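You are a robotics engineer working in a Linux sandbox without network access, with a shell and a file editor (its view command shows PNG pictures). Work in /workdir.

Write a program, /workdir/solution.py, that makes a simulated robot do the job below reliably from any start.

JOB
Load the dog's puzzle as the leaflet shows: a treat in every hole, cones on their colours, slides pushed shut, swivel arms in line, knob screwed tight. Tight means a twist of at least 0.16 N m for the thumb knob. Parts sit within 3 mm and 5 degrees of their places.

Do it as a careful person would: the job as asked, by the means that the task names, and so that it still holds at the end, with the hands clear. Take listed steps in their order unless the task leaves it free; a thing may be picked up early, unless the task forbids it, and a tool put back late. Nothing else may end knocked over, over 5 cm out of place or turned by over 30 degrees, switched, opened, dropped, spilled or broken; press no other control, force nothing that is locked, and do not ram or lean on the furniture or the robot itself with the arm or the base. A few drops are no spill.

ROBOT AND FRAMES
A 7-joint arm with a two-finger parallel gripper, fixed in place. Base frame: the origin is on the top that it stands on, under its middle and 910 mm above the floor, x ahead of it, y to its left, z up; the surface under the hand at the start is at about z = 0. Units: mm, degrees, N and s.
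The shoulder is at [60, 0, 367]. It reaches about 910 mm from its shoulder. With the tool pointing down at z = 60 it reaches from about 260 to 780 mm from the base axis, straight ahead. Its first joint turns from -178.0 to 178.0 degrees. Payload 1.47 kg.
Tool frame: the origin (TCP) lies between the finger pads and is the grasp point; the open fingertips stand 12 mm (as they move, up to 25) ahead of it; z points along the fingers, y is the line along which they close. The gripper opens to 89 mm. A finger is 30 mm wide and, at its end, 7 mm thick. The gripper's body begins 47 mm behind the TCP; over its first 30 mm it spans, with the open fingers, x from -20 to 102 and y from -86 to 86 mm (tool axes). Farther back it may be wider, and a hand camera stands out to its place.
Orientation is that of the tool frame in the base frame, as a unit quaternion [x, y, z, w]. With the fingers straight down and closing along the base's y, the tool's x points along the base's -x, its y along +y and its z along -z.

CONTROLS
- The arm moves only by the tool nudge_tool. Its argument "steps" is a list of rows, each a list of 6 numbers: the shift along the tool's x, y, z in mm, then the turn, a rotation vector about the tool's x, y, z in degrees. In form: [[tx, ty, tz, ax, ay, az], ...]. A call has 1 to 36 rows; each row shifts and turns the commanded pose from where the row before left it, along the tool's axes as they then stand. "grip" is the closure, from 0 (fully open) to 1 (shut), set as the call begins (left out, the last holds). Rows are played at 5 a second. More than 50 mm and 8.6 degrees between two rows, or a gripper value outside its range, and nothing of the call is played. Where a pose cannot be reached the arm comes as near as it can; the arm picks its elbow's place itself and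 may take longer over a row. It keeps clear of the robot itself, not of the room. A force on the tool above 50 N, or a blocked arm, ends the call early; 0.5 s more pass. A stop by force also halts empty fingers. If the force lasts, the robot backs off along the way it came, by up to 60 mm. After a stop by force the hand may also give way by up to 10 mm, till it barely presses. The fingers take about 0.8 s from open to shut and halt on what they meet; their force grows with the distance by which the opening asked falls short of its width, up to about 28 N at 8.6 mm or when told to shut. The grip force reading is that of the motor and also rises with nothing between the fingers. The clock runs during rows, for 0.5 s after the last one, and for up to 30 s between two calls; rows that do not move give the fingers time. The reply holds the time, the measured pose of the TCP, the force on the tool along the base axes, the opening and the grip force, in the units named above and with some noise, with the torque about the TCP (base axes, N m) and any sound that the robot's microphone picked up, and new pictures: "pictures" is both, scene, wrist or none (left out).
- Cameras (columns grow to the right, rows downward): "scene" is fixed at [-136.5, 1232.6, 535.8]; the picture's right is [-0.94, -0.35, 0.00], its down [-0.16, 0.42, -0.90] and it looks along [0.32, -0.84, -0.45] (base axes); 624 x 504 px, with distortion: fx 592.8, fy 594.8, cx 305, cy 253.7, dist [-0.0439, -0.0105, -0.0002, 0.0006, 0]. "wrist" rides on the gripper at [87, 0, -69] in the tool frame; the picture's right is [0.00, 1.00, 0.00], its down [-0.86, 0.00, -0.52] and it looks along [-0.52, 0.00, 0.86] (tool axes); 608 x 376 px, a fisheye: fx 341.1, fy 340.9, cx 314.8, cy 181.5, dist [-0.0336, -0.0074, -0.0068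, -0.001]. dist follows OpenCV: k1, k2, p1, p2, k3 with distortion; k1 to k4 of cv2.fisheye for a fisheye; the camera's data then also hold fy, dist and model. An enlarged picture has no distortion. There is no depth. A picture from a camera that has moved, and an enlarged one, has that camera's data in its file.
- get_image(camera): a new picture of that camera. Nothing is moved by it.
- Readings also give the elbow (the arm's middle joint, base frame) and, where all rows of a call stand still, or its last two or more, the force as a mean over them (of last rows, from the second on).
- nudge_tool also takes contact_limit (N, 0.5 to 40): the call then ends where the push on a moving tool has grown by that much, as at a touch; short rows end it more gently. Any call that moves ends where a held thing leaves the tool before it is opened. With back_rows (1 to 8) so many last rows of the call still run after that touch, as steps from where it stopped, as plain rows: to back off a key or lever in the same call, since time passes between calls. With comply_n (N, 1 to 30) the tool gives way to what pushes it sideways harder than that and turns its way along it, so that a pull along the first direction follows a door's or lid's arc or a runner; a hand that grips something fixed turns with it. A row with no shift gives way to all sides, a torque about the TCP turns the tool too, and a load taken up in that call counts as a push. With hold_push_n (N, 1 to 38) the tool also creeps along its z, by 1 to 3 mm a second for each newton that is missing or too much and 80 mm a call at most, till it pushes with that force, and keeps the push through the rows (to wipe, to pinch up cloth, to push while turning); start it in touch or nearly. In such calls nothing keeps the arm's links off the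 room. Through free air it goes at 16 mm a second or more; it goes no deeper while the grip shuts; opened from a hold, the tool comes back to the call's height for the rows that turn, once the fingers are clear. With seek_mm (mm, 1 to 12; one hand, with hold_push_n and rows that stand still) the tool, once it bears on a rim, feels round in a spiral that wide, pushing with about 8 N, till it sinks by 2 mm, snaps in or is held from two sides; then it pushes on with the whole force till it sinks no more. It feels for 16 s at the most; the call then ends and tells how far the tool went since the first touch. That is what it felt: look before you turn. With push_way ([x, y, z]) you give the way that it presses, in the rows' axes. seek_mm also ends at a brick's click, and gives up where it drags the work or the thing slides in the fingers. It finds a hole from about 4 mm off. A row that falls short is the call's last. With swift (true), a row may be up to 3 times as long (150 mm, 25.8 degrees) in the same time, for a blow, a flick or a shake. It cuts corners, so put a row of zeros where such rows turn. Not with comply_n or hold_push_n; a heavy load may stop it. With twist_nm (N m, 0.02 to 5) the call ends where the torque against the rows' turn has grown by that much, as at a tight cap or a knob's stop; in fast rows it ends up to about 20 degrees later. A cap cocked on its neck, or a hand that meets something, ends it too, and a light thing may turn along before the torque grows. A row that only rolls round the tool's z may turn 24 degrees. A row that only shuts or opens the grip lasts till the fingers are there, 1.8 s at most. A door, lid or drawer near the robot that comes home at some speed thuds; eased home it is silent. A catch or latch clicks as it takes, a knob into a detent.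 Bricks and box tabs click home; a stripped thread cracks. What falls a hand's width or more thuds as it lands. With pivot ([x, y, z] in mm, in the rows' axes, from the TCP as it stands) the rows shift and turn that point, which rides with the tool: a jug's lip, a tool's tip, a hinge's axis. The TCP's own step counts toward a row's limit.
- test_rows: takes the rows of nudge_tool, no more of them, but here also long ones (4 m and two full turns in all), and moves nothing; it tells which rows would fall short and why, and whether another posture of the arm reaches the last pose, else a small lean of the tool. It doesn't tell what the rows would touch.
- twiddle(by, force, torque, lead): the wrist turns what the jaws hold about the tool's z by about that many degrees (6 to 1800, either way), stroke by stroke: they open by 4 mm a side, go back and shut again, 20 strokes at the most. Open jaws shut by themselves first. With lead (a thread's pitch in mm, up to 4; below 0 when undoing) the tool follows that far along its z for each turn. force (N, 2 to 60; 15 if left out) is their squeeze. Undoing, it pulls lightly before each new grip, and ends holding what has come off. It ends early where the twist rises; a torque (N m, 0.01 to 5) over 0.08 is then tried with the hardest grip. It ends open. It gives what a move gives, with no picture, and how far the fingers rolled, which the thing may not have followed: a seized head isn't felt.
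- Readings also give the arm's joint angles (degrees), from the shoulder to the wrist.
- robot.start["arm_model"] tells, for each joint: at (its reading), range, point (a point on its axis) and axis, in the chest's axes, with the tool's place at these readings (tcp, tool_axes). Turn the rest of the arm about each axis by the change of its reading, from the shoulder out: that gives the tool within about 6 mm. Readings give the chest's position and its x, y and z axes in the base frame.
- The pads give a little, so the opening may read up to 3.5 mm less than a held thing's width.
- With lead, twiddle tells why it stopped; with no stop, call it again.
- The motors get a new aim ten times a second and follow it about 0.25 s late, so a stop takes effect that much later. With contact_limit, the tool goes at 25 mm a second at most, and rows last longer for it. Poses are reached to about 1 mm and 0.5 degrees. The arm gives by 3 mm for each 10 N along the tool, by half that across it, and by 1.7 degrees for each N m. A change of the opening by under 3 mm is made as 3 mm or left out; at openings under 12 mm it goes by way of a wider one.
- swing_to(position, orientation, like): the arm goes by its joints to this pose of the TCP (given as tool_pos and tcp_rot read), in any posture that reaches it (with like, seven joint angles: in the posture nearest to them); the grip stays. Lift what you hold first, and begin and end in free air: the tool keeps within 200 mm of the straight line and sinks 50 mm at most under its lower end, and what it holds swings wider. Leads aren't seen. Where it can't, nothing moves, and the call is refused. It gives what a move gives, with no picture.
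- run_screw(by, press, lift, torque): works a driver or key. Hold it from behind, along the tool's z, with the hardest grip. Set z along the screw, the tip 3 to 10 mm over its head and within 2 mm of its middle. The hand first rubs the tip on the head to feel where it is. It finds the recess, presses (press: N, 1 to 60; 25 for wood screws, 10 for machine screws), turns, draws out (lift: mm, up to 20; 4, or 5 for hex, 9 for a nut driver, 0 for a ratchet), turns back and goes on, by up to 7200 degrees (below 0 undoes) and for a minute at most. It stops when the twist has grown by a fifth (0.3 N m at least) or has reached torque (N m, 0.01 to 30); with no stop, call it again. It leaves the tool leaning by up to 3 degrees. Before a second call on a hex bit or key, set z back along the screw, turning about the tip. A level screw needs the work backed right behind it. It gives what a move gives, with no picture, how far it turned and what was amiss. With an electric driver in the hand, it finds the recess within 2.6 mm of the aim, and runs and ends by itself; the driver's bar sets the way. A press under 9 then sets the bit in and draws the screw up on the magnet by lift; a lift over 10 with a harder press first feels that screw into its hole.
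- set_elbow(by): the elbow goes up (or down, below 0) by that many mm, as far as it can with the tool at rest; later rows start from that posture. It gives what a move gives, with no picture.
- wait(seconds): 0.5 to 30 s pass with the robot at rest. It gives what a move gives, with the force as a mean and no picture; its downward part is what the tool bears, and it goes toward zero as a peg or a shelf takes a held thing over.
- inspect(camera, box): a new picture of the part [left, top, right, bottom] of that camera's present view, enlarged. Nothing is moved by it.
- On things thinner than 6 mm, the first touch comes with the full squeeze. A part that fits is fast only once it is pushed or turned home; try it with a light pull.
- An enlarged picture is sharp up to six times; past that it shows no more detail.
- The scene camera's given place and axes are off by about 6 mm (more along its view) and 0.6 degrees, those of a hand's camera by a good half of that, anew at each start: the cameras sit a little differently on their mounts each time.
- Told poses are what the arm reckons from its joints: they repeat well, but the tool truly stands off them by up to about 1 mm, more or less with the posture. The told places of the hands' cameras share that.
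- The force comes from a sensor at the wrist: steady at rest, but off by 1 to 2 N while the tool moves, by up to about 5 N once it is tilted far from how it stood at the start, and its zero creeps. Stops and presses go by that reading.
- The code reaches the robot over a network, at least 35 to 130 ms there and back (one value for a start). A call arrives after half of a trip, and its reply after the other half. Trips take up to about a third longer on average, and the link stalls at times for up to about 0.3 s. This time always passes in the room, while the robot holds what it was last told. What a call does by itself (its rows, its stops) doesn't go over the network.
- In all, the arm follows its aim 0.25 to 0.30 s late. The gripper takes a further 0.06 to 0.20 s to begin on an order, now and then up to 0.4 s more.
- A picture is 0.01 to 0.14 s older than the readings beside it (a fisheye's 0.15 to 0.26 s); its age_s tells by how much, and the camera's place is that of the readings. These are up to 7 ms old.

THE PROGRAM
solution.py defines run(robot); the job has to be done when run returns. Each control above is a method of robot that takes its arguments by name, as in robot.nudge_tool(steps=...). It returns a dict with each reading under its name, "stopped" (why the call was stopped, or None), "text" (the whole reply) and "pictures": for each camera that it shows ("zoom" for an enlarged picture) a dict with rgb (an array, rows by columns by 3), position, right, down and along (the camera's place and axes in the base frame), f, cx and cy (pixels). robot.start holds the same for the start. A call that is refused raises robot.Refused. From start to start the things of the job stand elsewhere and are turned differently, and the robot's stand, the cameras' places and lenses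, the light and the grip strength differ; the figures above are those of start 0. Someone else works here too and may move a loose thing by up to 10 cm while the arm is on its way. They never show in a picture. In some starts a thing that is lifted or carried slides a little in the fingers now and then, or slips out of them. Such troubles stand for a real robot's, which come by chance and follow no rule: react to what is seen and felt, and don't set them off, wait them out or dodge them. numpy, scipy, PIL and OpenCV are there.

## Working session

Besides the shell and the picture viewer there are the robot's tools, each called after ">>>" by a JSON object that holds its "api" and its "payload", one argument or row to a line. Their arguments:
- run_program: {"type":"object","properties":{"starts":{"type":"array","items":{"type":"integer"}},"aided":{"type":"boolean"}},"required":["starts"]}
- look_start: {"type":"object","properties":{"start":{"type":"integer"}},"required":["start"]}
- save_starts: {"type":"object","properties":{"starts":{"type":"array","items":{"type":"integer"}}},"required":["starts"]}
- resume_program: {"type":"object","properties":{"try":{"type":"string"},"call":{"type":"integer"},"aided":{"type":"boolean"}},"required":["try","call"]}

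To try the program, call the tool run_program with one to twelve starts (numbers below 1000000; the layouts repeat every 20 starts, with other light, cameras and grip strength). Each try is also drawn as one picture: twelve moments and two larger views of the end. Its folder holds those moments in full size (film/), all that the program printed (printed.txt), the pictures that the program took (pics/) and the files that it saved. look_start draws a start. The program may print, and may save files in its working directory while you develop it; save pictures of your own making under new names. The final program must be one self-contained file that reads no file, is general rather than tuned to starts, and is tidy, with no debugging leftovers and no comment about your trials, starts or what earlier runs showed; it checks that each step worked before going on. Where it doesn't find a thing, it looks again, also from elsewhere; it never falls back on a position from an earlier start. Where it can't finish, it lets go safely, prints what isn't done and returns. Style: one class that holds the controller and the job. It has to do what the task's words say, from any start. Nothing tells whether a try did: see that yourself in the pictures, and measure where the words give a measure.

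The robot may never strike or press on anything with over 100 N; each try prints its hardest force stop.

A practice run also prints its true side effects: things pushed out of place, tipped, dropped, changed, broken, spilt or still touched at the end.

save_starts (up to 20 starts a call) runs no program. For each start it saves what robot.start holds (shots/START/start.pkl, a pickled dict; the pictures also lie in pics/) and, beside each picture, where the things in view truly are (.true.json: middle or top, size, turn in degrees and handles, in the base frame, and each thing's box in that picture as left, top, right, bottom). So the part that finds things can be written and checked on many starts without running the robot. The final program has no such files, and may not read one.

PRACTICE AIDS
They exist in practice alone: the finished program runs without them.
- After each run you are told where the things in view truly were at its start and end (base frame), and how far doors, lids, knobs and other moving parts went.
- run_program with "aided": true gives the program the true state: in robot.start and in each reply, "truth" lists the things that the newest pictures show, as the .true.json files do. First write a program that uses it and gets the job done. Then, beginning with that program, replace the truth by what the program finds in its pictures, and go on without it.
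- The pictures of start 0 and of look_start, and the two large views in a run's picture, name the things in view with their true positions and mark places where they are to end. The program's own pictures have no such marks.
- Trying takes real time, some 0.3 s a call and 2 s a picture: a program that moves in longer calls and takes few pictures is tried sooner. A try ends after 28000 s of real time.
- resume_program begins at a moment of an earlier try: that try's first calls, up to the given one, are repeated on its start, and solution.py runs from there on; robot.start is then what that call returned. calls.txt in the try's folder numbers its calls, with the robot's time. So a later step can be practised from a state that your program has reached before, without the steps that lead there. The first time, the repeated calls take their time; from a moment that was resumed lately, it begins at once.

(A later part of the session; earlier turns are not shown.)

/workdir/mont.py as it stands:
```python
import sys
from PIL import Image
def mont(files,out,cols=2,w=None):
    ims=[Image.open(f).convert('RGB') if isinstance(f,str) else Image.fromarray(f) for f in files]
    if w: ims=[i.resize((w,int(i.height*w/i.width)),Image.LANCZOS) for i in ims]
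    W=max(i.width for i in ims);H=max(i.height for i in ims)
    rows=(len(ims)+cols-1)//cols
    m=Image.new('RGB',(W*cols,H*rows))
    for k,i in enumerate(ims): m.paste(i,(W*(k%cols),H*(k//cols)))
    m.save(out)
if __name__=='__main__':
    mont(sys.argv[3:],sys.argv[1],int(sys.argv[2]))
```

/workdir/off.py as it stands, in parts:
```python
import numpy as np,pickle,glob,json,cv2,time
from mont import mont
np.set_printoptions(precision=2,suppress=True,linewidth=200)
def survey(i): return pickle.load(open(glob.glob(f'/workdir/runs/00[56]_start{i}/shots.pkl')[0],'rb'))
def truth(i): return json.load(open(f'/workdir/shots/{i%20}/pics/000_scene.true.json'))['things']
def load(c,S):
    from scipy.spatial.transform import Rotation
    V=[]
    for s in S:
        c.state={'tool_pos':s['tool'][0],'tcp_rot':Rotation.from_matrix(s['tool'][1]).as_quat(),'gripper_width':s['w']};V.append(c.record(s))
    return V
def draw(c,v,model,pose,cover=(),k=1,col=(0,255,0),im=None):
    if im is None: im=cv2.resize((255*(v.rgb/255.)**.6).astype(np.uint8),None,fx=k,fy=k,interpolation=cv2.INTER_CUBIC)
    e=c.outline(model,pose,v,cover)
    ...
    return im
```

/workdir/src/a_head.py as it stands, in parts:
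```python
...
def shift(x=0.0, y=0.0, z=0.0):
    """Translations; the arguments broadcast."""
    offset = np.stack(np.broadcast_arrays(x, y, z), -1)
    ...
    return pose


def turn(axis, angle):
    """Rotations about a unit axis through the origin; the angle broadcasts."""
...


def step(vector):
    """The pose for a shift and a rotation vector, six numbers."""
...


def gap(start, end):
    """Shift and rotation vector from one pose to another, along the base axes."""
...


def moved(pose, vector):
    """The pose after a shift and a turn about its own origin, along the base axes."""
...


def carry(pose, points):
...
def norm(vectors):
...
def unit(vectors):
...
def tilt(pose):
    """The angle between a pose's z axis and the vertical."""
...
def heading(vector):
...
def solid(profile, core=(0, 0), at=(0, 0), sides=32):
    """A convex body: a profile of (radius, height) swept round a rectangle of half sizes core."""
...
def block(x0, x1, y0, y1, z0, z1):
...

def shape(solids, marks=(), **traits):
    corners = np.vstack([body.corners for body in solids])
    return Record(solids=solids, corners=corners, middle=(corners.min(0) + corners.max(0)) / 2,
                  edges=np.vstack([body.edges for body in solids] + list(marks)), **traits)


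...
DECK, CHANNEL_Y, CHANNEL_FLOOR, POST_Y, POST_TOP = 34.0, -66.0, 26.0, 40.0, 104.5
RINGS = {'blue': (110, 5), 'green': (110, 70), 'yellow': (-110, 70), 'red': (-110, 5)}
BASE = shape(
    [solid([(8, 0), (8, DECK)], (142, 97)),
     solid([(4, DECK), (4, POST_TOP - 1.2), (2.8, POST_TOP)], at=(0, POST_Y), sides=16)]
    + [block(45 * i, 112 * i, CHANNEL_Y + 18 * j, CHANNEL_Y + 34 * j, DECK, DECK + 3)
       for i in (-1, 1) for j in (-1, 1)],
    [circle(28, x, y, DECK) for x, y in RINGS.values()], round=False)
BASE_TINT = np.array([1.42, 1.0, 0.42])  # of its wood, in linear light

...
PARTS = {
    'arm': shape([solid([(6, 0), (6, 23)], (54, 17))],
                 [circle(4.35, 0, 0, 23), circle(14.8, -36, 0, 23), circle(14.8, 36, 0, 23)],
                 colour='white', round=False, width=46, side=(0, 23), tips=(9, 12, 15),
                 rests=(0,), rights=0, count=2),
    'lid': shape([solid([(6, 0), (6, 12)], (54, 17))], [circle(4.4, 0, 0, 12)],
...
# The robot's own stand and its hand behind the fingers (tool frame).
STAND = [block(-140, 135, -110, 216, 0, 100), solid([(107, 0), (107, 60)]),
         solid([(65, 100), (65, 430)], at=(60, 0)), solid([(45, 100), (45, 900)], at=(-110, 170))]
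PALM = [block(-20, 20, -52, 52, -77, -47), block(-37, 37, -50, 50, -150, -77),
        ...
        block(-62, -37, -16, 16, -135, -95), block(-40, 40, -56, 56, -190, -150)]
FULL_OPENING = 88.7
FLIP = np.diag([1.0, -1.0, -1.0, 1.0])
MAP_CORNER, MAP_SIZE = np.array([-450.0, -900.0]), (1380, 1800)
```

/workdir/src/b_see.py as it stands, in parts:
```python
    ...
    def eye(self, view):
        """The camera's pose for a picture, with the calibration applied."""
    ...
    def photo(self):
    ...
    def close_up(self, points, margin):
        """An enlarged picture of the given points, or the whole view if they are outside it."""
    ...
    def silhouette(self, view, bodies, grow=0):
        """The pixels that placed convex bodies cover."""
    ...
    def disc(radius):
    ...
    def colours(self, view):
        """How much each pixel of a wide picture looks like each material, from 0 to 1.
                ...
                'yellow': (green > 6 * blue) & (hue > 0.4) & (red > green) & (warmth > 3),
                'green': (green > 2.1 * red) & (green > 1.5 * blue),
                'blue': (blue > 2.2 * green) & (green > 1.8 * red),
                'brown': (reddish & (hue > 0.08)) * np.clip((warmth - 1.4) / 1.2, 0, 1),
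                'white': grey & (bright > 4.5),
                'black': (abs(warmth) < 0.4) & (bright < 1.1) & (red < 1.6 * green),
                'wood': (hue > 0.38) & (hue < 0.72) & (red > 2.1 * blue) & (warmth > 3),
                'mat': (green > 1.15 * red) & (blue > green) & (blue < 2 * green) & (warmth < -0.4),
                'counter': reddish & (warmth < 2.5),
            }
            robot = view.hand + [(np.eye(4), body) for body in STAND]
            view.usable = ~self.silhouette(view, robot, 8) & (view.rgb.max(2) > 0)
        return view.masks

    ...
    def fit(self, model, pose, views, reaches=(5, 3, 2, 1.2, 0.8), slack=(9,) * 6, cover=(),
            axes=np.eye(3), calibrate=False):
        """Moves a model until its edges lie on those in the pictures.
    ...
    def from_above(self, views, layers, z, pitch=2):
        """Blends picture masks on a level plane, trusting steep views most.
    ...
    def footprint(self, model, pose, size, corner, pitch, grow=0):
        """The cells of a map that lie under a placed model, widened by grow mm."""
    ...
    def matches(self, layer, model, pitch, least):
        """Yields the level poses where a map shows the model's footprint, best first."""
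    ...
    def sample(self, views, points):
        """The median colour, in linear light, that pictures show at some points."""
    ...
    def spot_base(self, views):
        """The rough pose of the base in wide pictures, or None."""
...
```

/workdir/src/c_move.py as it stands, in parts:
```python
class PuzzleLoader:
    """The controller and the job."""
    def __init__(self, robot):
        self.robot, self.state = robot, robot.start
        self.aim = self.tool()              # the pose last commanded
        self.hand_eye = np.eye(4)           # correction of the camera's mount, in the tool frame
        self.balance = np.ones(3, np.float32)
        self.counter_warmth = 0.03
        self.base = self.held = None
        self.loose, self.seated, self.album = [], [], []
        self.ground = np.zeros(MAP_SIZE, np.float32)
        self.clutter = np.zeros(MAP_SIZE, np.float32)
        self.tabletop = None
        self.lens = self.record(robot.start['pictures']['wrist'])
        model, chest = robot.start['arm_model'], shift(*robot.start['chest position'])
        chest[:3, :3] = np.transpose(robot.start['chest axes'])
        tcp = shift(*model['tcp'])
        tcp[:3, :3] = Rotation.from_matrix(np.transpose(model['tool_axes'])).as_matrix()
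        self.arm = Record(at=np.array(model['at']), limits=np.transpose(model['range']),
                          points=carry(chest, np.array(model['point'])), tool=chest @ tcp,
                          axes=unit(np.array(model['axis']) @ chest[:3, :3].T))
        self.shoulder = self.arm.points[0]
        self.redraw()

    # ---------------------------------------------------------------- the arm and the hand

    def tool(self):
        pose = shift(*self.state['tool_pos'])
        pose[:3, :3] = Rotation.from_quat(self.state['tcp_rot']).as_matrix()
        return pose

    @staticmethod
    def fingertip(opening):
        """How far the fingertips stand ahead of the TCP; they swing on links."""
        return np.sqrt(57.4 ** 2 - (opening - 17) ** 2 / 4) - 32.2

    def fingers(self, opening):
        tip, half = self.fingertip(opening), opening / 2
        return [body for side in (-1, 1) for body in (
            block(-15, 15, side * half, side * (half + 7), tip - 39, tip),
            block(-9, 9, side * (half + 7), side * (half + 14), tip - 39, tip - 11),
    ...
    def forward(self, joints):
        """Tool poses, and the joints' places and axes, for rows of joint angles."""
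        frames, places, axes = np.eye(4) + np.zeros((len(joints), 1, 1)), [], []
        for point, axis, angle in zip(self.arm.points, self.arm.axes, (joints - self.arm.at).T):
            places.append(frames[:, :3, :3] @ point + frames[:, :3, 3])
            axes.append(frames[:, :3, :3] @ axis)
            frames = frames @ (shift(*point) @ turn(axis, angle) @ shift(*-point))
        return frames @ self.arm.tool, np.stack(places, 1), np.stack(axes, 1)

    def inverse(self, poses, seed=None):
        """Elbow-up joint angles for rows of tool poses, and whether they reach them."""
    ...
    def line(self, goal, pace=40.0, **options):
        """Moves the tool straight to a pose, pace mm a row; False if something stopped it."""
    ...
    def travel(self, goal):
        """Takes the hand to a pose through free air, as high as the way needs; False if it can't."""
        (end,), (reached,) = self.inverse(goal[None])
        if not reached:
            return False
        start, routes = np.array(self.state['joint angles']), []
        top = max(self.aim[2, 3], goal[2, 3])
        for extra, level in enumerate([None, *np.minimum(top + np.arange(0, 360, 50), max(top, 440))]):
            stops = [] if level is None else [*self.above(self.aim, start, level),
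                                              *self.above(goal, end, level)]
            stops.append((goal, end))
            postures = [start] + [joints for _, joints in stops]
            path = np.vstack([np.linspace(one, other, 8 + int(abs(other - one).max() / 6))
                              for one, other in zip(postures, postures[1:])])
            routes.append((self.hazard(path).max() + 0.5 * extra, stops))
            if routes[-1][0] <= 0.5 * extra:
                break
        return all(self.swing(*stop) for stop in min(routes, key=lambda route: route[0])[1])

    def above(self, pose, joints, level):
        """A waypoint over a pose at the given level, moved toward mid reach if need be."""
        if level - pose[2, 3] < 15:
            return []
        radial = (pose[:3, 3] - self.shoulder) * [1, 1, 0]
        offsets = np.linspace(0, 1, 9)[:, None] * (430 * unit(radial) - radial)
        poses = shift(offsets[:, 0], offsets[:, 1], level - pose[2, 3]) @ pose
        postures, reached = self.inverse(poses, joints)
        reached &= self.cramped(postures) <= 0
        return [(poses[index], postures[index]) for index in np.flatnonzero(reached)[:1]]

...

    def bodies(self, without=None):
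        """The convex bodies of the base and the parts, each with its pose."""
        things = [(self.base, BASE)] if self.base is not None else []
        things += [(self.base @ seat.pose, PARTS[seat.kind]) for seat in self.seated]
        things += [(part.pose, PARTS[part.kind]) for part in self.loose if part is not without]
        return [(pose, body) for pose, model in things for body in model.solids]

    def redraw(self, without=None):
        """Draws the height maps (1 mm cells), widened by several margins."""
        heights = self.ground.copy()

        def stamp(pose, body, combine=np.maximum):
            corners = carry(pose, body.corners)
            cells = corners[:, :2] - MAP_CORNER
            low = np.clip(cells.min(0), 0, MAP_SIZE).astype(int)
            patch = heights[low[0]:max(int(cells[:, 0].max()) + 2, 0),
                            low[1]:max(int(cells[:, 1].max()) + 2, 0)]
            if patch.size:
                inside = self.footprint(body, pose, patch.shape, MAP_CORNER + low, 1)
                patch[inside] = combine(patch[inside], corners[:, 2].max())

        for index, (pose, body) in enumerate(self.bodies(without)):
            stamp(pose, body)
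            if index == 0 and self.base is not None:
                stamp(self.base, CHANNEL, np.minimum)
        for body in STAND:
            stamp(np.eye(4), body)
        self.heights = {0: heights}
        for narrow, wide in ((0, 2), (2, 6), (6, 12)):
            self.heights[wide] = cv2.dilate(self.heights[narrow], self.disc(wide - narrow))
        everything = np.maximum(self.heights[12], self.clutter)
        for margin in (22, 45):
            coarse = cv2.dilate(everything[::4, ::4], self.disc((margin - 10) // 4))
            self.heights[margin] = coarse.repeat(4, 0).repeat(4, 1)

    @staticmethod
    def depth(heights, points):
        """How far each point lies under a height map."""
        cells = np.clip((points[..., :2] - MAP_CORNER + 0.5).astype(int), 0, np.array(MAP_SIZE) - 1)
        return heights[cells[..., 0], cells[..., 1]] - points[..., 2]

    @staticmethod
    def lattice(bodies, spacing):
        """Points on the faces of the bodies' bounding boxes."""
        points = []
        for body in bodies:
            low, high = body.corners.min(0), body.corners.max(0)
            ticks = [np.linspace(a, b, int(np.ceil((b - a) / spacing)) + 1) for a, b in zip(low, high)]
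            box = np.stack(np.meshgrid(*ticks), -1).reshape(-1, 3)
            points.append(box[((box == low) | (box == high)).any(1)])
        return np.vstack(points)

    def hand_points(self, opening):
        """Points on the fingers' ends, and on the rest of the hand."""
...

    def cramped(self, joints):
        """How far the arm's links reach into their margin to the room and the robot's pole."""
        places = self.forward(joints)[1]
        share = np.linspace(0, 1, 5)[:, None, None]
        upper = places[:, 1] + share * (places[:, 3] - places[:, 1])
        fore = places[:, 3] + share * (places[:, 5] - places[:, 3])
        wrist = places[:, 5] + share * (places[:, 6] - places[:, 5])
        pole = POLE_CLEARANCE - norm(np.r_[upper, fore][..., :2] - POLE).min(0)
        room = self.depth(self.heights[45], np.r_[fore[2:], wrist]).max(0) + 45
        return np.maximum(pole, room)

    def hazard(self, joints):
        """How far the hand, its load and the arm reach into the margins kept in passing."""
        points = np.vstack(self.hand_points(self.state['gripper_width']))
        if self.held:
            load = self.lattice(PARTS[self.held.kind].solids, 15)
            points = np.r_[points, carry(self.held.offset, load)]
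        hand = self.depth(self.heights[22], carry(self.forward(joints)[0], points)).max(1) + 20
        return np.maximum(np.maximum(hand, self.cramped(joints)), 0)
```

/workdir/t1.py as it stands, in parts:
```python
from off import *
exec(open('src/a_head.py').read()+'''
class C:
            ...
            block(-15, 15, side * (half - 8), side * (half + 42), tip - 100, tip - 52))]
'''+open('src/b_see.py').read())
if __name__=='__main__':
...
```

```bash
cd /workdir; python - <<'E'
s=open('src/c_move.py').read()
s=s.replace("""        self.clutter = np.zeros(MAP_SIZE, np.float32)
        self.tabletop = None
""","""        self.elbow_room = np.full(MAP_SIZE, 500, np.float32)    # distance to bulky things
        self.tabletop = self.in_view = self.in_the_open = None
""")
s=s.replace("""            routes.append((self.hazard(path).max() + 0.5 * extra, stops))
            if routes[-1][0] <= 0.5 * extra:
                break
""","""            hazard = self.hazard(path).sum()
            routes.append((hazard + 8 * extra, stops))
            if hazard == 0:
                break
""")
a=s.index("        everything = np.maximum(");b=s.index("    @staticmethod\n    def lattice")
s=s[:a]+'''        for margin in (22, 45):
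            coarse = cv2.dilate(self.heights[12][::4, ::4], self.disc((margin - 10) // 4))
            self.heights[margin] = coarse.repeat(4, 0).repeat(4, 1)

    @staticmethod
    def read(layer, points):
        """A map's values under some points."""
        cells = np.clip((points[..., :2] - MAP_CORNER + 0.5).astype(int), 0, np.array(MAP_SIZE) - 1)
        return layer[cells[..., 0], cells[..., 1]]

    def depth(self, margin, points):
        """How far the deepest of the points lies under the height map with that margin."""
        return (self.read(self.heights[margin], points) - points[..., 2]).max(-1)

    def crowding(self, points, margin):
        """A cost for points that come within a margin of the bulky things on the counter."""
        room = np.maximum(self.read(self.elbow_room, points), points[..., 2] - CLUTTER_HEIGHT)
        room = room.min(-1)
        return 0.4 * np.maximum(margin - room, 0) + 5 * np.maximum(margin - 22 - room, 0)

'''+s[b:]
a=s.index("    def cramped(self")
s=s[:a]+'''    def cramped(self, joints):
        """A cost for postures that bring the arm's links near the room or the robot's pole."""
        places = self.forward(joints)[1][:, :, None]
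        share = np.linspace(0, 1, 5)[:, None]
        upper, fore, wrist = (places[:, a] + share * (places[:, b] - places[:, a])
                              for a, b in ((1, 3), (3, 5), (5, 6)))
        links = np.concatenate([fore[:, 2:], wrist], 1)
        pole = norm(np.concatenate([upper, fore], 1)[..., :2] - POLE).min(1)
        return (5 * np.maximum(POLE_CLEARANCE - pole, 0) + self.crowding(links, 70)
                + 0.5 * np.maximum(self.depth(45, links) + 45, 0))

    def hazard(self, joints):
        """A cost for postures in which the hand, its load or the arm would pass things closely."""
        points = np.vstack(self.hand_points(self.state['gripper_width']))
        if self.held:
            load = self.lattice(PARTS[self.held.kind].solids, 15)
            points = np.r_[points, carry(self.held.offset, load)]
        points = carry(self.forward(joints)[0], points)
        return (np.clip(self.depth(22, points) + 20, 0, 20) + self.crowding(points, 30)
                + 10 * np.clip(self.depth(6, points) + 5, 0, 40) + self.cramped(joints))
'''
s=s.replace("reached &= self.cramped(postures) <= 0","reached &= self.cramped(postures) <= max(self.cramped(joints[None])[0], 5)")
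open('src/c_move.py','w').write(s)
s=open('src/a_head.py').read()
s=s.replace("""def shape(solids, marks=(), **traits):
    corners = np.vstack([body.corners for body in solids])
    return Record(solids=solids, corners=corners, middle=(corners.min(0) + corners.max(0)) / 2,
                  edges=np.vstack([body.edges for body in solids] + list(marks)), **traits)
""","""def shape(solids, marks=(), seen_from=-1, **traits):
    \"\"\"A thing made of convex bodies; its edges below the height seen_from are not used.\"\"\"
    corners = np.vstack([body.corners for body in solids])
    edges = np.vstack([body.edges for body in solids] + list(marks))
    return Record(solids=solids, corners=corners, middle=(corners.min(0) + corners.max(0)) / 2,
                  edges=edges[edges[:, 2] > seen_from], **traits)
""")
s=s.replace("round=False)\nBASE_TINT","seen_from=DECK - 0.1, round=False)\nCHANNEL = block(-104, 104, CHANNEL_Y - 22, CHANNEL_Y + 22, 0, CHANNEL_FLOOR)\nBASE_TINT")
s=s.replace("STAND = [","POLE, POLE_CLEARANCE = (-110, 170), 125\nSTAND = [").replace("at=(-110, 170))]","at=POLE)]")
s=s.replace("FULL_OPENING = 88.7\n","FULL_OPENING = 88.7\nMAT_HEIGHT, CLUTTER_HEIGHT = 10.0, 340.0\n")
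open('src/a_head.py','w').write(s)
s=open('src/b_see.py').read()
s=s.replace("""                'counter': reddish & (warmth < 2.5),
""","""                'counter': reddish & (warmth < 2.5),
                'pale': ((bright > 1.0) & (red < 1.7 * green) & (red > 0.8 * green)
                         & (green < 5 * blue) & (blue < 1.25 * green)),
""")
s=s.replace("""            robot = view.hand + [(np""","""            pale = cv2.morphologyEx(view.masks['pale'].astype(np.uint8), cv2.MORPH_OPEN, self.disc(2))
            view.bulky = cv2.morphologyEx(pale, cv2.MORPH_CLOSE, self.disc(9)) > 0
            robot = view.hand + [(np""")
open('src/b_see.py','w').write(s)
E
cat > src/d_scene.py <<'E'

    # ---------------------------------------------------------------- finding things

    def sweep(self, stations):
        """Wide pictures from high above, at stations of (bearing, radius, tool pitch)."""
        views = []
        for bearing, radius, pitch in stations:
            pose = (shift(*self.shoulder[:2], 420) @ turn(Z, bearing) @ shift(x=radius)
                    @ turn(Y, -pitch) @ FLIP)
            if self.travel(pose):
                views.append(self.photo())
        return views

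    def survey(self, offset=0):
        """Pictures of all the counter within reach: a near round, and a far one where it goes on."""
        bearings = np.arange(-130, 120, 40) + offset
        if abs(self.state['joint angles'][0] - 110) < abs(self.state['joint angles'][0] + 130):
            bearings = bearings[::-1]
        views = self.sweep((bearing, 440, 12) for bearing in bearings)
        (surface,), _ = self.from_above(views, self.surface, 0, 4)
        surface = surface.repeat(4, 0).repeat(4, 1)
        arc = turn(Z, np.arange(-20, 21))[:, :3, 0] * 590
        far = [bearing for bearing in bearings[::-1] + 20 if self.read(
            surface, carry(shift(*self.shoulder) @ turn(Z, bearing), arc)).mean() > 0.15]
        return views + self.sweep((bearing, 540, 40) for bearing in far)

    def surface(self, view):
        masks = self.colours(view)
        return [masks['counter'] | masks['mat']], view.usable

    def calibrate(self, views):
        """Finds the base, then the camera's true mount from several looks at it."""
        self.base = self.spot_base(views)
        if self.base is None:
            return False
        deck = np.array([(x, y, DECK) for x in range(-60, 61, 6) for y in range(-25, 96, 6)])
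        colour = self.sample(views, carry(self.base, deck))
        self.balance = np.clip(BASE_TINT * colour[1] / colour, 0.7, 1.4).astype(np.float32)
        self.chart(views)
        radial = self.base[:3, 3] - self.shoulder
        spot = (shift(*self.shoulder[:2]) @ turn(Z, heading(radial))
                @ shift(x=max(norm(radial[:2]) + 30, 290)))
        middle = self.base[:3, 3] + DECK * Z
        poses = [spot @ shift(z=200) @ turn(Z, yaw) @ FLIP for yaw in (-135, -45, 45, 135)]
        poses += [self.facing(middle, heading(radial) + yaw, pitch, 330)
                  for yaw, pitch in ((70, 25), (0, -15), (-70, 25))]
        looks = [self.photo() for pose in poses if self.travel(pose)]
        rough = self.spot_base(looks)
        if len(looks) < 4 or rough is None:
            return False
        self.base, score = self.fit(BASE, rough, looks, (12, 12, 8, 8, 5, 5, 3, 2, 1.5, 1, 1),
                                    slack=(30, 30, 0.5, 0.05, 0.05, 10), calibrate=True)
        views += looks
        return score > 0.55

    def facing(self, point, yaw, pitch, distance):
        """Tool poses from which the camera sees a point just above its picture's middle."""
        sight = (self.lens.mount @ turn(X, 7))[:3, 2]
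        target = self.lens.mount[:3, 3] + distance * sight
        return shift(*point) @ turn(Z, yaw) @ turn(Y, -pitch) @ FLIP @ shift(*-target)

    def chart(self, views):
        """Maps the counter and its mats anew from survey pictures."""
        for view in views:
            view.masks = None
        (surface,), _ = self.from_above(views, self.surface, 0, 4)
        (mats,), _ = self.from_above(
            views, lambda view: ([self.colours(view)['mat']], view.usable), MAT_HEIGHT)
        self.ground[:] = 0
        for outline in self.patches(mats > 0.5, 2, 10000):
            cv2.fillConvexPoly(self.ground, outline, MAT_HEIGHT)
        self.tabletop = np.zeros(MAP_SIZE, np.uint8)
        for outline in self.patches(surface > 0.6, 4, 50000, merge=True):
            cv2.fillConvexPoly(self.tabletop, outline, 1)
        self.in_view, self.in_the_open = np.zeros((2,) + mats.shape, bool)
        self.carve(views)

    def patches(self, mask, pitch, least, merge=False):
        """Rectangles, in map cells, round a mask's patches of at least that area."""
        mask = cv2.morphologyEx(mask.astype(np.uint8), cv2.MORPH_OPEN, self.disc(4))
        outlines = [outline * pitch for outline
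                    in cv2.findContours(mask, cv2.RETR_EXTERNAL, cv2.CHAIN_APPROX_SIMPLE)[0]
                    if cv2.contourArea(outline) * pitch ** 2 > least]
        if merge and outlines:
            outlines = [np.vstack(outlines)]
        return [cv2.boxPoints(cv2.minAreaRect(outline)).round().astype(np.int32)
                for outline in outlines]

    def carve(self, views):
        """Bulky things stand where the counter has been hidden by something pale in every view."""
        for view in views:
            self.colours(view)
            (clear,), weight = self.from_above([view], lambda v: ([~v.bulky], v.usable), 5)
            self.in_view |= weight > 0.03
            self.in_the_open |= (weight > 0.03) & (clear > 0.5)
        hidden = self.in_view & ~self.in_the_open & (self.tabletop[::2, ::2] > 0)
        for pose, body in self.bodies():
            hidden &= ~self.footprint(body, pose, hidden.shape, MAP_CORNER, 2, 16)
        hidden = cv2.morphologyEx(hidden.astype(np.uint8), cv2.MORPH_CLOSE, self.disc(3))
        core = ndimage.distance_transform_edt(hidden) > 18
        bulky = (hidden > 0) & (ndimage.distance_transform_edt(~core) < 32) & core.any()
        room = ndimage.distance_transform_edt(~bulky) - ndimage.distance_transform_edt(bulky)
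        room = 2 * room if bulky.any() else room + 500
        self.elbow_room = room.astype(np.float32).repeat(2, 0).repeat(2, 1)
        self.redraw()

    def take_stock(self, views):
        """Brings the list of loose parts up to date wherever these wide pictures show the counter."""
        fixed = [(self.base, body) for body in BASE.solids[1:] + WELLS]
        fixed += [(self.base @ seat.pose, body) for seat in self.seated
                  for body in PARTS[seat.kind].solids]
        names = sorted({model.colour for model in PARTS.values()})

        def layers(view):
            masks, free = self.colours(view), ~self.silhouette(view, fixed, 3)
            return [masks[name] * free for name in names], view.usable

        maps, weight = self.from_above(views, layers, 18)
        maps = dict(zip(names, maps * ((self.elbow_room > -25) & (self.tabletop > 0))[::2, ::2]))
        maps['white'] = cv2.morphologyEx(maps['white'], cv2.MORPH_CLOSE, self.disc(9))
        area = weight.shape, MAP_CORNER, 2
        stock = []
        for kind, model in PARTS.items():
            if model.count == sum(seat.kind == kind for seat in self.seated):
                continue
            known = [part for part in self.loose if part.kind == kind]
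            for rough, match in list(self.matches(maps[model.colour], model, 2, 0.3)):
                part = min(known, key=lambda old: self.apart(old, rough), default=None)
                if part is not None and self.apart(part, rough) < 8 + model.width / 4:
                    known = [old for old in known if old is not part]
                else:
                    part = self.recognise(kind, rough, match, views)
                if part is not None:
                    stock.append(part)
                    for layer in maps.values():
                        layer[self.footprint(model, part.pose, *area, 5)] = 0
            stock += [part for part in known
                      if weight[self.footprint(model, part.pose, *area, 8)].min() < 0.1]
        self.loose = stock
        self.carve(views)

    @staticmethod
    def middle(part):
        return carry(part.pose, PARTS[part.kind].middle[None])[0]

    def apart(self, part, pose):
        return norm((self.middle(part) - pose[:3, 3])[:2])

    def resting(self, model, point, yaw, lean):
        """The pose of a part that lies with its middle over a point."""
        pose = shift(*point[:2]) @ turn(Z, yaw) @ turn(Y, lean) @ shift(*-model.middle)
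        floor = self.read(self.ground, point)
        if (abs(carry(np.linalg.inv(self.base), point[None])[0, :2]) < (150, 105)).all():
            floor = DECK
        return shift(z=floor - carry(pose, model.corners)[:, 2].min()) @ pose

    def recognise(self, kind, rough, match, views):
        """A new loose part, if the edges in the pictures bear out a patch of its colour."""
        model, point = PARTS[kind], rough[:3, 3]
        views = sorted(views, key=lambda view: norm(self.eye(view)[:3, 3] - point))[:5]
        pose, score = self.fit(model, self.resting(model, point, heading(rough[:, 0]), 0), views,
                               (7, 5, 3, 2, 1.5), slack=(9, 9, 3, 4, 4, 15))
        if match + score < 0.9 or score < 0.2:
            return None
        return Record(kind=kind, pose=pose, merit=match + score, misses=0)

    def measure(self, part, views):
        """Fits a part in close pictures, trying the ways in which it can lie; returns the score."""
        model, point = PARTS[part.kind], self.middle(part)
        cover = self.bodies(part)[1:]
        cover = [(pose, body) for pose, body in cover if norm(pose[:3, 3] - point) < 150]
        yaw = heading(part.pose[:, 0])
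        rounds = [[part.pose] + [self.resting(model, point, yaw + quarter, 0)
                                 for quarter in ((0, 90) if part.kind == 'slide' else (0,))],
                  [self.resting(model, point + 4 * side, yaw, 0) for side in (X, Y, -X, -Y)],
                  [self.resting(model, point, yaw, lean) for lean in model.rests[1:]
                   for yaw in range(0, 360, 30)]]
        best = 0.0
        for starts in rounds:
            for start in starts:
                pose, score = self.fit(model, start, views, (6, 4, 3, 2, 1.2, 0.8, 0.6),
                                       slack=(9, 9, 9, 20, 20, 20), cover=cover)
                if score > best:
                    best, part.pose = score, pose
            if best > GOOD_FIT:
                break
        return best

    def viewpoints(self, part, earlier):
        """Tool poses with a clear sight of a part, from a new side if there are earlier views."""
        point = self.middle(part)
        self.redraw(part)
        yaws, pitches = np.meshgrid(np.arange(0, 360, 20), (-10, 5, 20, 35, 50))
        poses = np.vstack([self.facing(point, yaws.ravel(), pitches.ravel(), distance)
                           for distance in (240, 310)])
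        joints, reached = self.inverse(poses)
        eyes = (poses @ self.lens.mount)[:, :3, 3]
        sight = point + np.linspace(0.1, 1, 25)[:, None] * (eyes - point)[:, None]
        cost = (abs(joints - self.state['joint angles']).max(1) / 30 + norm(eyes - point) / 40
                + self.crowding(sight[:, 3:], 10) + 10 * (self.depth(6, sight) > 0))
        for view in earlier:
            cosine = unit(eyes - point) @ unit(self.eye(view)[:3, 3] - point)
            cost += np.maximum(40 - np.degrees(np.arccos(np.clip(cosine, -1, 1))), 0)
        self.redraw()
        cost += self.hazard(joints) + 1e4 * ~reached
        return poses[[index for index in np.argsort(cost)[:5] if reached[index]]]

    def study(self, part):
        """Looks at a loose part from two sides, following it if it has been moved.

        Returns the part as it lies now, with its close pictures, or None.
        """
        views = []
        for _ in range(4):
            if not any(self.travel(pose) for pose in self.viewpoints(part, views)):
                break
            self.take_stock([self.photo()])
            if not any(other is part for other in self.loose):
                near = [other for other in self.loose
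                        if other.kind == part.kind and self.apart(other, part.pose) < 130]
                if not near:
                    return None
                part, views = min(near, key=lambda other: self.apart(other, part.pose)), []
            views.append(self.close_up(carry(part.pose, PARTS[part.kind].corners), 14))
            if len(views) > 1 and self.measure(part, views[-2:]) > FAIR_FIT:
                part.views = views[-2:]
                return part
        part.misses += 1
        return None
E
python - <<'E'
s=open('/workdir/src/a_head.py').read()
s=s.replace("BASE_TINT =","WELLS = ([solid([(28, DECK - 5), (28, DECK)], at=place, sides=16) for place in RINGS.values()]\n         + [solid([(14, 20), (14, CHANNEL_FLOOR)], at=(x, CHANNEL_Y), sides=16) for x in (-80, 80)])\nBASE_TINT =")
s=s.replace("MAT_HEIGHT,","GOOD_FIT, FAIR_FIT = 0.75, 0.5      # shares of a model's edges found in the pictures\nMAT_HEIGHT,")
open('/workdir/src/a_head.py','w').write(s)
E
cat > dbg.py <<'E'


# ---- development only
import pickle, time, functools, traceback
np.set_printoptions(precision=1, suppress=True, linewidth=250)
LOG = open('log.txt', 'w'); DEPTH = [0]; VIEWS = []
def brief(v):
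    if isinstance(v, np.ndarray):
        if v.shape == (4, 4): return f'<{v[:3,3]} y{heading(v[:,0]):.1f} t{min(tilt(v),180-tilt(v)) if tilt(v)>135 else tilt(v):.1f}>'
        return str(v) if v.size < 13 else f'arr{v.shape}'
    if isinstance(v, Record):
        if hasattr(v, 'rgb'): return f'v{v.n}'
        if hasattr(v, 'name'): return v.name
        if hasattr(v, 'corners'): return getattr(v, 'colour', 'body')
        return '{' + ' '.join(f'{k}={brief(x)}' for k, x in vars(v).items() if k in ('kind', 'pose', 'offset', 'cost', 'direct', 'merit', 'hold')) + '}'
    if isinstance(v, (list, tuple)): return '[' + ','.join(brief(x) for x in v[:8]) + ']'
    if isinstance(v, (float, np.floating)): return f'{v:.2f}'
    return str(v)[:60]
def log(*a): print('  ' * DEPTH[0], *a, file=LOG, flush=True, sep='')
def traced(name, head=False):
    f = getattr(PuzzleLoader, name, None)
    if f is None: return
    @functools.wraps(f)
    def g(self, *a, **k):
        t = time.process_time()
        args = ' '.join([brief(x) for x in a] + [f'{n}={brief(x)}' for n, x in k.items() if n not in ('cover', 'axes', 'slack')])
        if head: log(f'>{name} {args} @{self.state["t"]} #{CALLS[0]}'); DEPTH[0] += 1
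        try: r = f(self, *a, **k)
        finally: DEPTH[0] -= head
        log(f'<{name} ' if head else f'{name} {args} ', '-> ', brief(r), f' ({time.process_time()-t:.1f})')
        return r
    setattr(PuzzleLoader, name, g)
CALLS = [0]
class Spy:
    def __init__(s, r): s.r = r; s.start = r.start; s.Refused = r.Refused
    def __getattr__(s, n):
        def g(**k):
            try: r = getattr(s.r, n)(**k)
            except s.r.Refused as e: log(f'!! {n} refused {np.array(k.get("position",0))} {np.array(k.get("like",0))} {str(e)[:200]}'); raise
            CALLS[0] += 1
            extra = [l for l in r['text'].split('\n') if any(w in l for w in ('sound', 'heard', 'microphone', 'thud', 'click'))]
            if r.get('stopped') or extra or 'grip' in k or n == 'twiddle':
                log(f'. #{CALLS[0]} {n} g={k.get("grip",-1):.2f} {r.get("tool_pos")} F{r.get("ft_force")} w{r.get("gripper_width")} {r.get("grasp_force")}N {(r.get("stopped") or "")[:110]} {extra or ""} {r.get("fingers rolled","")}')
            return r
        return g
_record = PuzzleLoader.record
def record(self, picture):
    v = _record(self, picture); v.n = len(VIEWS)
    VIEWS.append(None)
    pickle.dump(dict(pic=picture, state={k: self.state[k] for k in ('tool_pos', 'tcp_rot', 'gripper_width', 'joint angles')}, held=self.held and dict(kind=self.held.kind, offset=self.held.offset), hand_eye=self.hand_eye, base=self.base, balance=self.balance, call=CALLS[0],
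                     loose=[dict(kind=p.kind, pose=p.pose) for p in self.loose], seated=[getattr(s, 'name', '') for s in self.seated]), open(f'v{v.n:03d}.pkl', 'wb'))
    return v
PuzzleLoader.record = record
for n in 'survey calibrate study fetch pick put place_on_seat set_aside find_base tighten final_check prepare load'.split(): traced(n, True)
for n in 'travel measure recognise plan see_base see_held sits lower push_shut spare_spot put_pose straighten'.split(): traced(n)
E
cat > build.sh <<'E'
#!/bin/bash
# ./build.sh [experiment.py]: final.py = the program; solution.py = program + debug hooks (+ experiment); ./build.sh final: solution.py = program
cd /workdir; cat src/a_head.py src/c_move.py src/b_see.py src/d_scene.py $(ls src/[e-z]_*.py 2>/dev/null) > final.py
if [ "$1" = final ]; then cp final.py solution.py; else cat final.py dbg.py ${1:-x_full.py} > solution.py; fi
python -c "import ast;ast.parse(open('solution.py').read())"
E
chmod +x build.sh
cat > x_survey.py <<'E'
def run(robot):
    c = PuzzleLoader(Spy(robot))
    c.line(shift(z=420 - c.aim[2, 3]) @ c.aim)
    views = c.survey(); ok = c.calibrate(views); c.chart(views); c.take_stock(views)
    print(ok, len(views), brief(c.base), gap(np.eye(4), c.hand_eye).round(2).tolist(), ''.join(p.kind[0] for p in c.loose), c.state['t'])
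E
./build.sh x_survey.py
cat > t4.py <<'E'
from off import *
import sys
exec(open('final.py').read())
class Rb:
    def __init__(s,i): s.start=pickle.load(open(f'/workdir/shots/{i%20}/start.pkl','rb'))
c=PuzzleLoader(Rb(6));st=c.state
print(c.forward(np.array([st['joint angles']]))[0],c.tool())
P=np.array([shift(400,100,50)@turn(Z,y)@turn(Y,p)@FLIP for y in range(0,360,15) for p in range(-45,46,15)])
t=time.time();q,ok=c.inverse(P);print(ok.mean(),time.time()-t,q[:7])
t=time.time();print(c.hazard(q)[:7],time.time()-t,[len(x) for x in c.hand_points(30)])
V=load(c,survey(6));c.base=c.spot_base(V);c.hand_eye=step([-5.3,-1.2,7.3,-.39,.21,-.02])
t=time.time();c.chart(V);print(time.time()-t);c.take_stock(V);print(time.time()-t)
for p in c.loose: print(p.kind,p.pose[:3,3],tilt(p.pose).round(),round(p.merit,2))
E
python t4.py
```

```text
[[[ -1.     0.     0.   296.88]
  [  0.     1.    -0.   285.2 ]
  [ -0.    -0.    -1.   302.02]
  [  0.     0.     0.     1.  ]]] [[ -1.    0.    0.  296.8]
 [  0.    1.    0.  285.3]
 [ -0.    0.   -1.  302.6]
 [  0.    0.    0.    1. ]]
0.8511904761904762 0.04477047920227051 [[  21.8    21.75    2.11  157.39 -155.12   44.52  169.  ]
 [  17.48   20.69   -0.27  148.21 -154.03   19.6   169.  ]
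 [  27.82   23.3    -4.28  160.07   14.65  -17.58    9.59]
 [  16.34   20.17   -0.    151.22   -0.      8.62   16.36]
 [  14.88   24.25    0.1   138.68    7.22   31.79    8.36]
 [  12.85   32.55    0.07  124.21    8.02   52.88    6.39]
 [  11.26   43.54    0.06  108.24    8.32   72.82    5.61]]
[0.   0.   0.   0.   0.   0.   3.94] 0.015415191650390625 [200, 528]
1.2458162307739258
5.211261510848999
arm [ 400.51 -126.13    6.35] 1.0 1.36
arm [ 205.48 -106.11    8.19] 2.0 1.29
lid [ 298.17 -264.11    8.12] 9.0 1.51
lid [783.98 677.34  -8.96] 4.0 0.96
slide [478.35 -39.77  -2.58] 1.0 1.16
slide [ 474.52 -273.4    -0.69] 5.0 1.15
treat [262.97 660.84   8.47] 2.0 1.52
treat [ 74.45 303.25   1.87] 2.0 1.33
treat [ 71.35 369.49   2.17] 2.0 1.32
treat [ 39.65 605.61  -3.29] 3.0 1.27
treat [300.9  346.69   0.94] 2.0 1.25
treat [195.2  582.95   8.85] 3.0 1.4
treat [140.43 746.32  -3.18] 2.0 1.25
treat [235.23 370.49  -0.55] 3.0 1.2
treat [473.98 357.18  -0.57] 4.0 1.17
treat [454.6  294.72  -0.85] 1.0 1.06
knob [ 114.52 -273.12   -2.26] 4.0 1.34
knob [ 414.09 -171.41    8.83] 3.0 0.92
blue [430.25 642.95  10.39] 5.0 1.43
green [511.32 596.49  -0.83] 5.0 1.47
yellow [287.53 455.82   8.85] 3.0 1.54
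red [ -3.46 444.9    1.12] 1.0 1.56
```

```bash
cd /workdir; python - <<'E'
s=open('src/c_move.py').read()
s=s.replace("""        things += [(part.pose, PARTS[part.kind]) for part in self.loose if part is not without]
""","""        things += [(part.pose, model) for kind, model in PARTS.items()
                   for part in self.likeliest(kind) if part is not without]
""")
s=s.replace("""    def bodies(self, without=None):""","""    def likeliest(self, kind):
        \"\"\"The most credible loose parts of a kind, as many as must still lie about.\"\"\"
        left = PARTS[kind].count - sum(seat.kind == kind for seat in self.seated)
        left -= bool(self.held and self.held.kind == kind)
        parts = [part for part in self.loose if part.kind == kind]
        return sorted(parts, key=lambda part: -part.merit)[:left]

    def bodies(self, without=None):""")
open('src/c_move.py','w').write(s)
s=open('src/d_scene.py').read()
s=s.replace("""                part.views = views[-2:]
                return part
        part.misses += 1
""","""                part.views, part.merit = views[-2:], 2.0
                return part
        part.merit -= 0.5
""")
open('src/d_scene.py','w').write(s)
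E
cat > x_study.py <<'E'
def run(robot):
    c = PuzzleLoader(Spy(robot))
    c.line(shift(z=420 - c.aim[2, 3]) @ c.aim)
    views = c.survey(); ok = c.calibrate(views); c.chart(views); c.take_stock(views)
    print(ok, len(views), brief(c.base), gap(np.eye(4), c.hand_eye).round(2).tolist(), ''.join(p.kind[0] for p in c.loose), c.state['t'])
    pickle.dump(dict(room=c.elbow_room[::2,::2].astype(np.float16), ground=c.ground[::2,::2].astype(np.uint8), n=len(views)), open('maps.pkl', 'wb'))
    parts = sorted([p for k in PARTS for p in c.likeliest(k)], key=lambda p: heading(p.pose[:3, 3] - c.shoulder))
    res = []
    for p in parts:
        r = c.study(p); res.append(r and dict(kind=r.kind, pose=r.pose, views=[v.n for v in r.views]))
    pickle.dump(res, open('res.pkl', 'wb'))
    print(len(parts), sum(r is None for r in res), c.state['t'], time.process_time())
E
./build.sh x_study.py
```

```text
(no output)
```

>>> {"api": "run_program", "payload": {
  "starts": [6]
}}

```text
start 6: the program ran to its end; ended at 170 s after 162 calls; force stops 0; side effects: none; picture: runs/010_start6/film.png
truly, at the start (base frame, mm): dog puzzle base middle [313.0, 128.0, 52.0], turned -89.0 degrees; dog treat middle [42.0, 601.0, 8.0], turned 11.0 degrees; dog treat middle [73.0, 369.0, 8.0], turned -9.0 degrees; dog treat middle [141.0, 741.0, 8.0], turned -29.0 degrees; dog treat middle [77.0, 303.0, 8.0], turned 55.0 degrees; dog treat middle [302.0, 344.0, 8.0], turned -51.0 degrees; dog treat middle [474.0, 354.0, 8.0], turned -142.0 degrees; dog treat middle [263.0, 657.0, 18.0], turned 117.0 degrees; dog treat middle [236.0, 369.0, 8.0], turned -75.0 degrees; dog treat middle [196.0, 580.0, 18.0], turned -132.0 degrees; dog treat middle [454.0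, 292.0, 8.0], turned 68.0 degrees; red cone middle [-2.0, 444.0, 25.0], turned -136.0 degrees; yellow cone middle [288.0, 454.0, 35.0], turned -103.0 degrees; green cone middle [508.0, 594.0, 25.0], turned 113.0 degrees; blue cone middle [426.0, 638.0, 35.0], turned 8.0 degrees; slide cover middle [476.0, -272.0, 14.0], turned 148.0 degrees
truly, at the end (base frame, mm): dog puzzle base middle [313.0, 128.0, 52.0], turned -89.0 degrees; dog treat middle [42.0, 601.0, 8.0], turned 11.0 degrees; dog treat middle [73.0, 369.0, 8.0], turned -9.0 degrees; dog treat middle [141.0, 741.0, 8.0], turned -29.0 degrees; dog treat middle [77.0, 303.0, 8.0], turned 55.0 degrees; dog treat middle [302.0, 344.0, 8.0], turned -51.0 degrees; dog treat middle [474.0, 354.0, 8.0], turned -142.0 degrees; dog treat middle [263.0, 657.0, 18.0], turned 117.0 degrees; dog treat middle [236.0, 369.0, 8.0], turned -75.0 degrees; dog treat middle [196.0, 580.0, 18.0], turned -132.0 degrees; dog treat middle [454.0, 292.0, 8.0], turned 68.0 degrees; red cone middle [-2.0, 444.0, 25.0], turned -136.0 degrees; yellow cone middle [288.0, 454.0, 35.0], turned -103.0 degrees; green cone middle [508.0, 594.0, 25.0], turned 113.0 degrees; blue cone middle [426.0, 638.0, 35.0], turned 8.0 degrees; slide cover middle [476.0, -272.0, 14.0], turned 148.0 degrees
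True 18 <[313.3 128.   -0.9] y-88.2 t0.1> [-5.24, 0.2, 8.44, -0.41, 0.1, -0.5] aaaallsstttttttttttkbgyr 50.2
20 0 169.5 40.864256338
```

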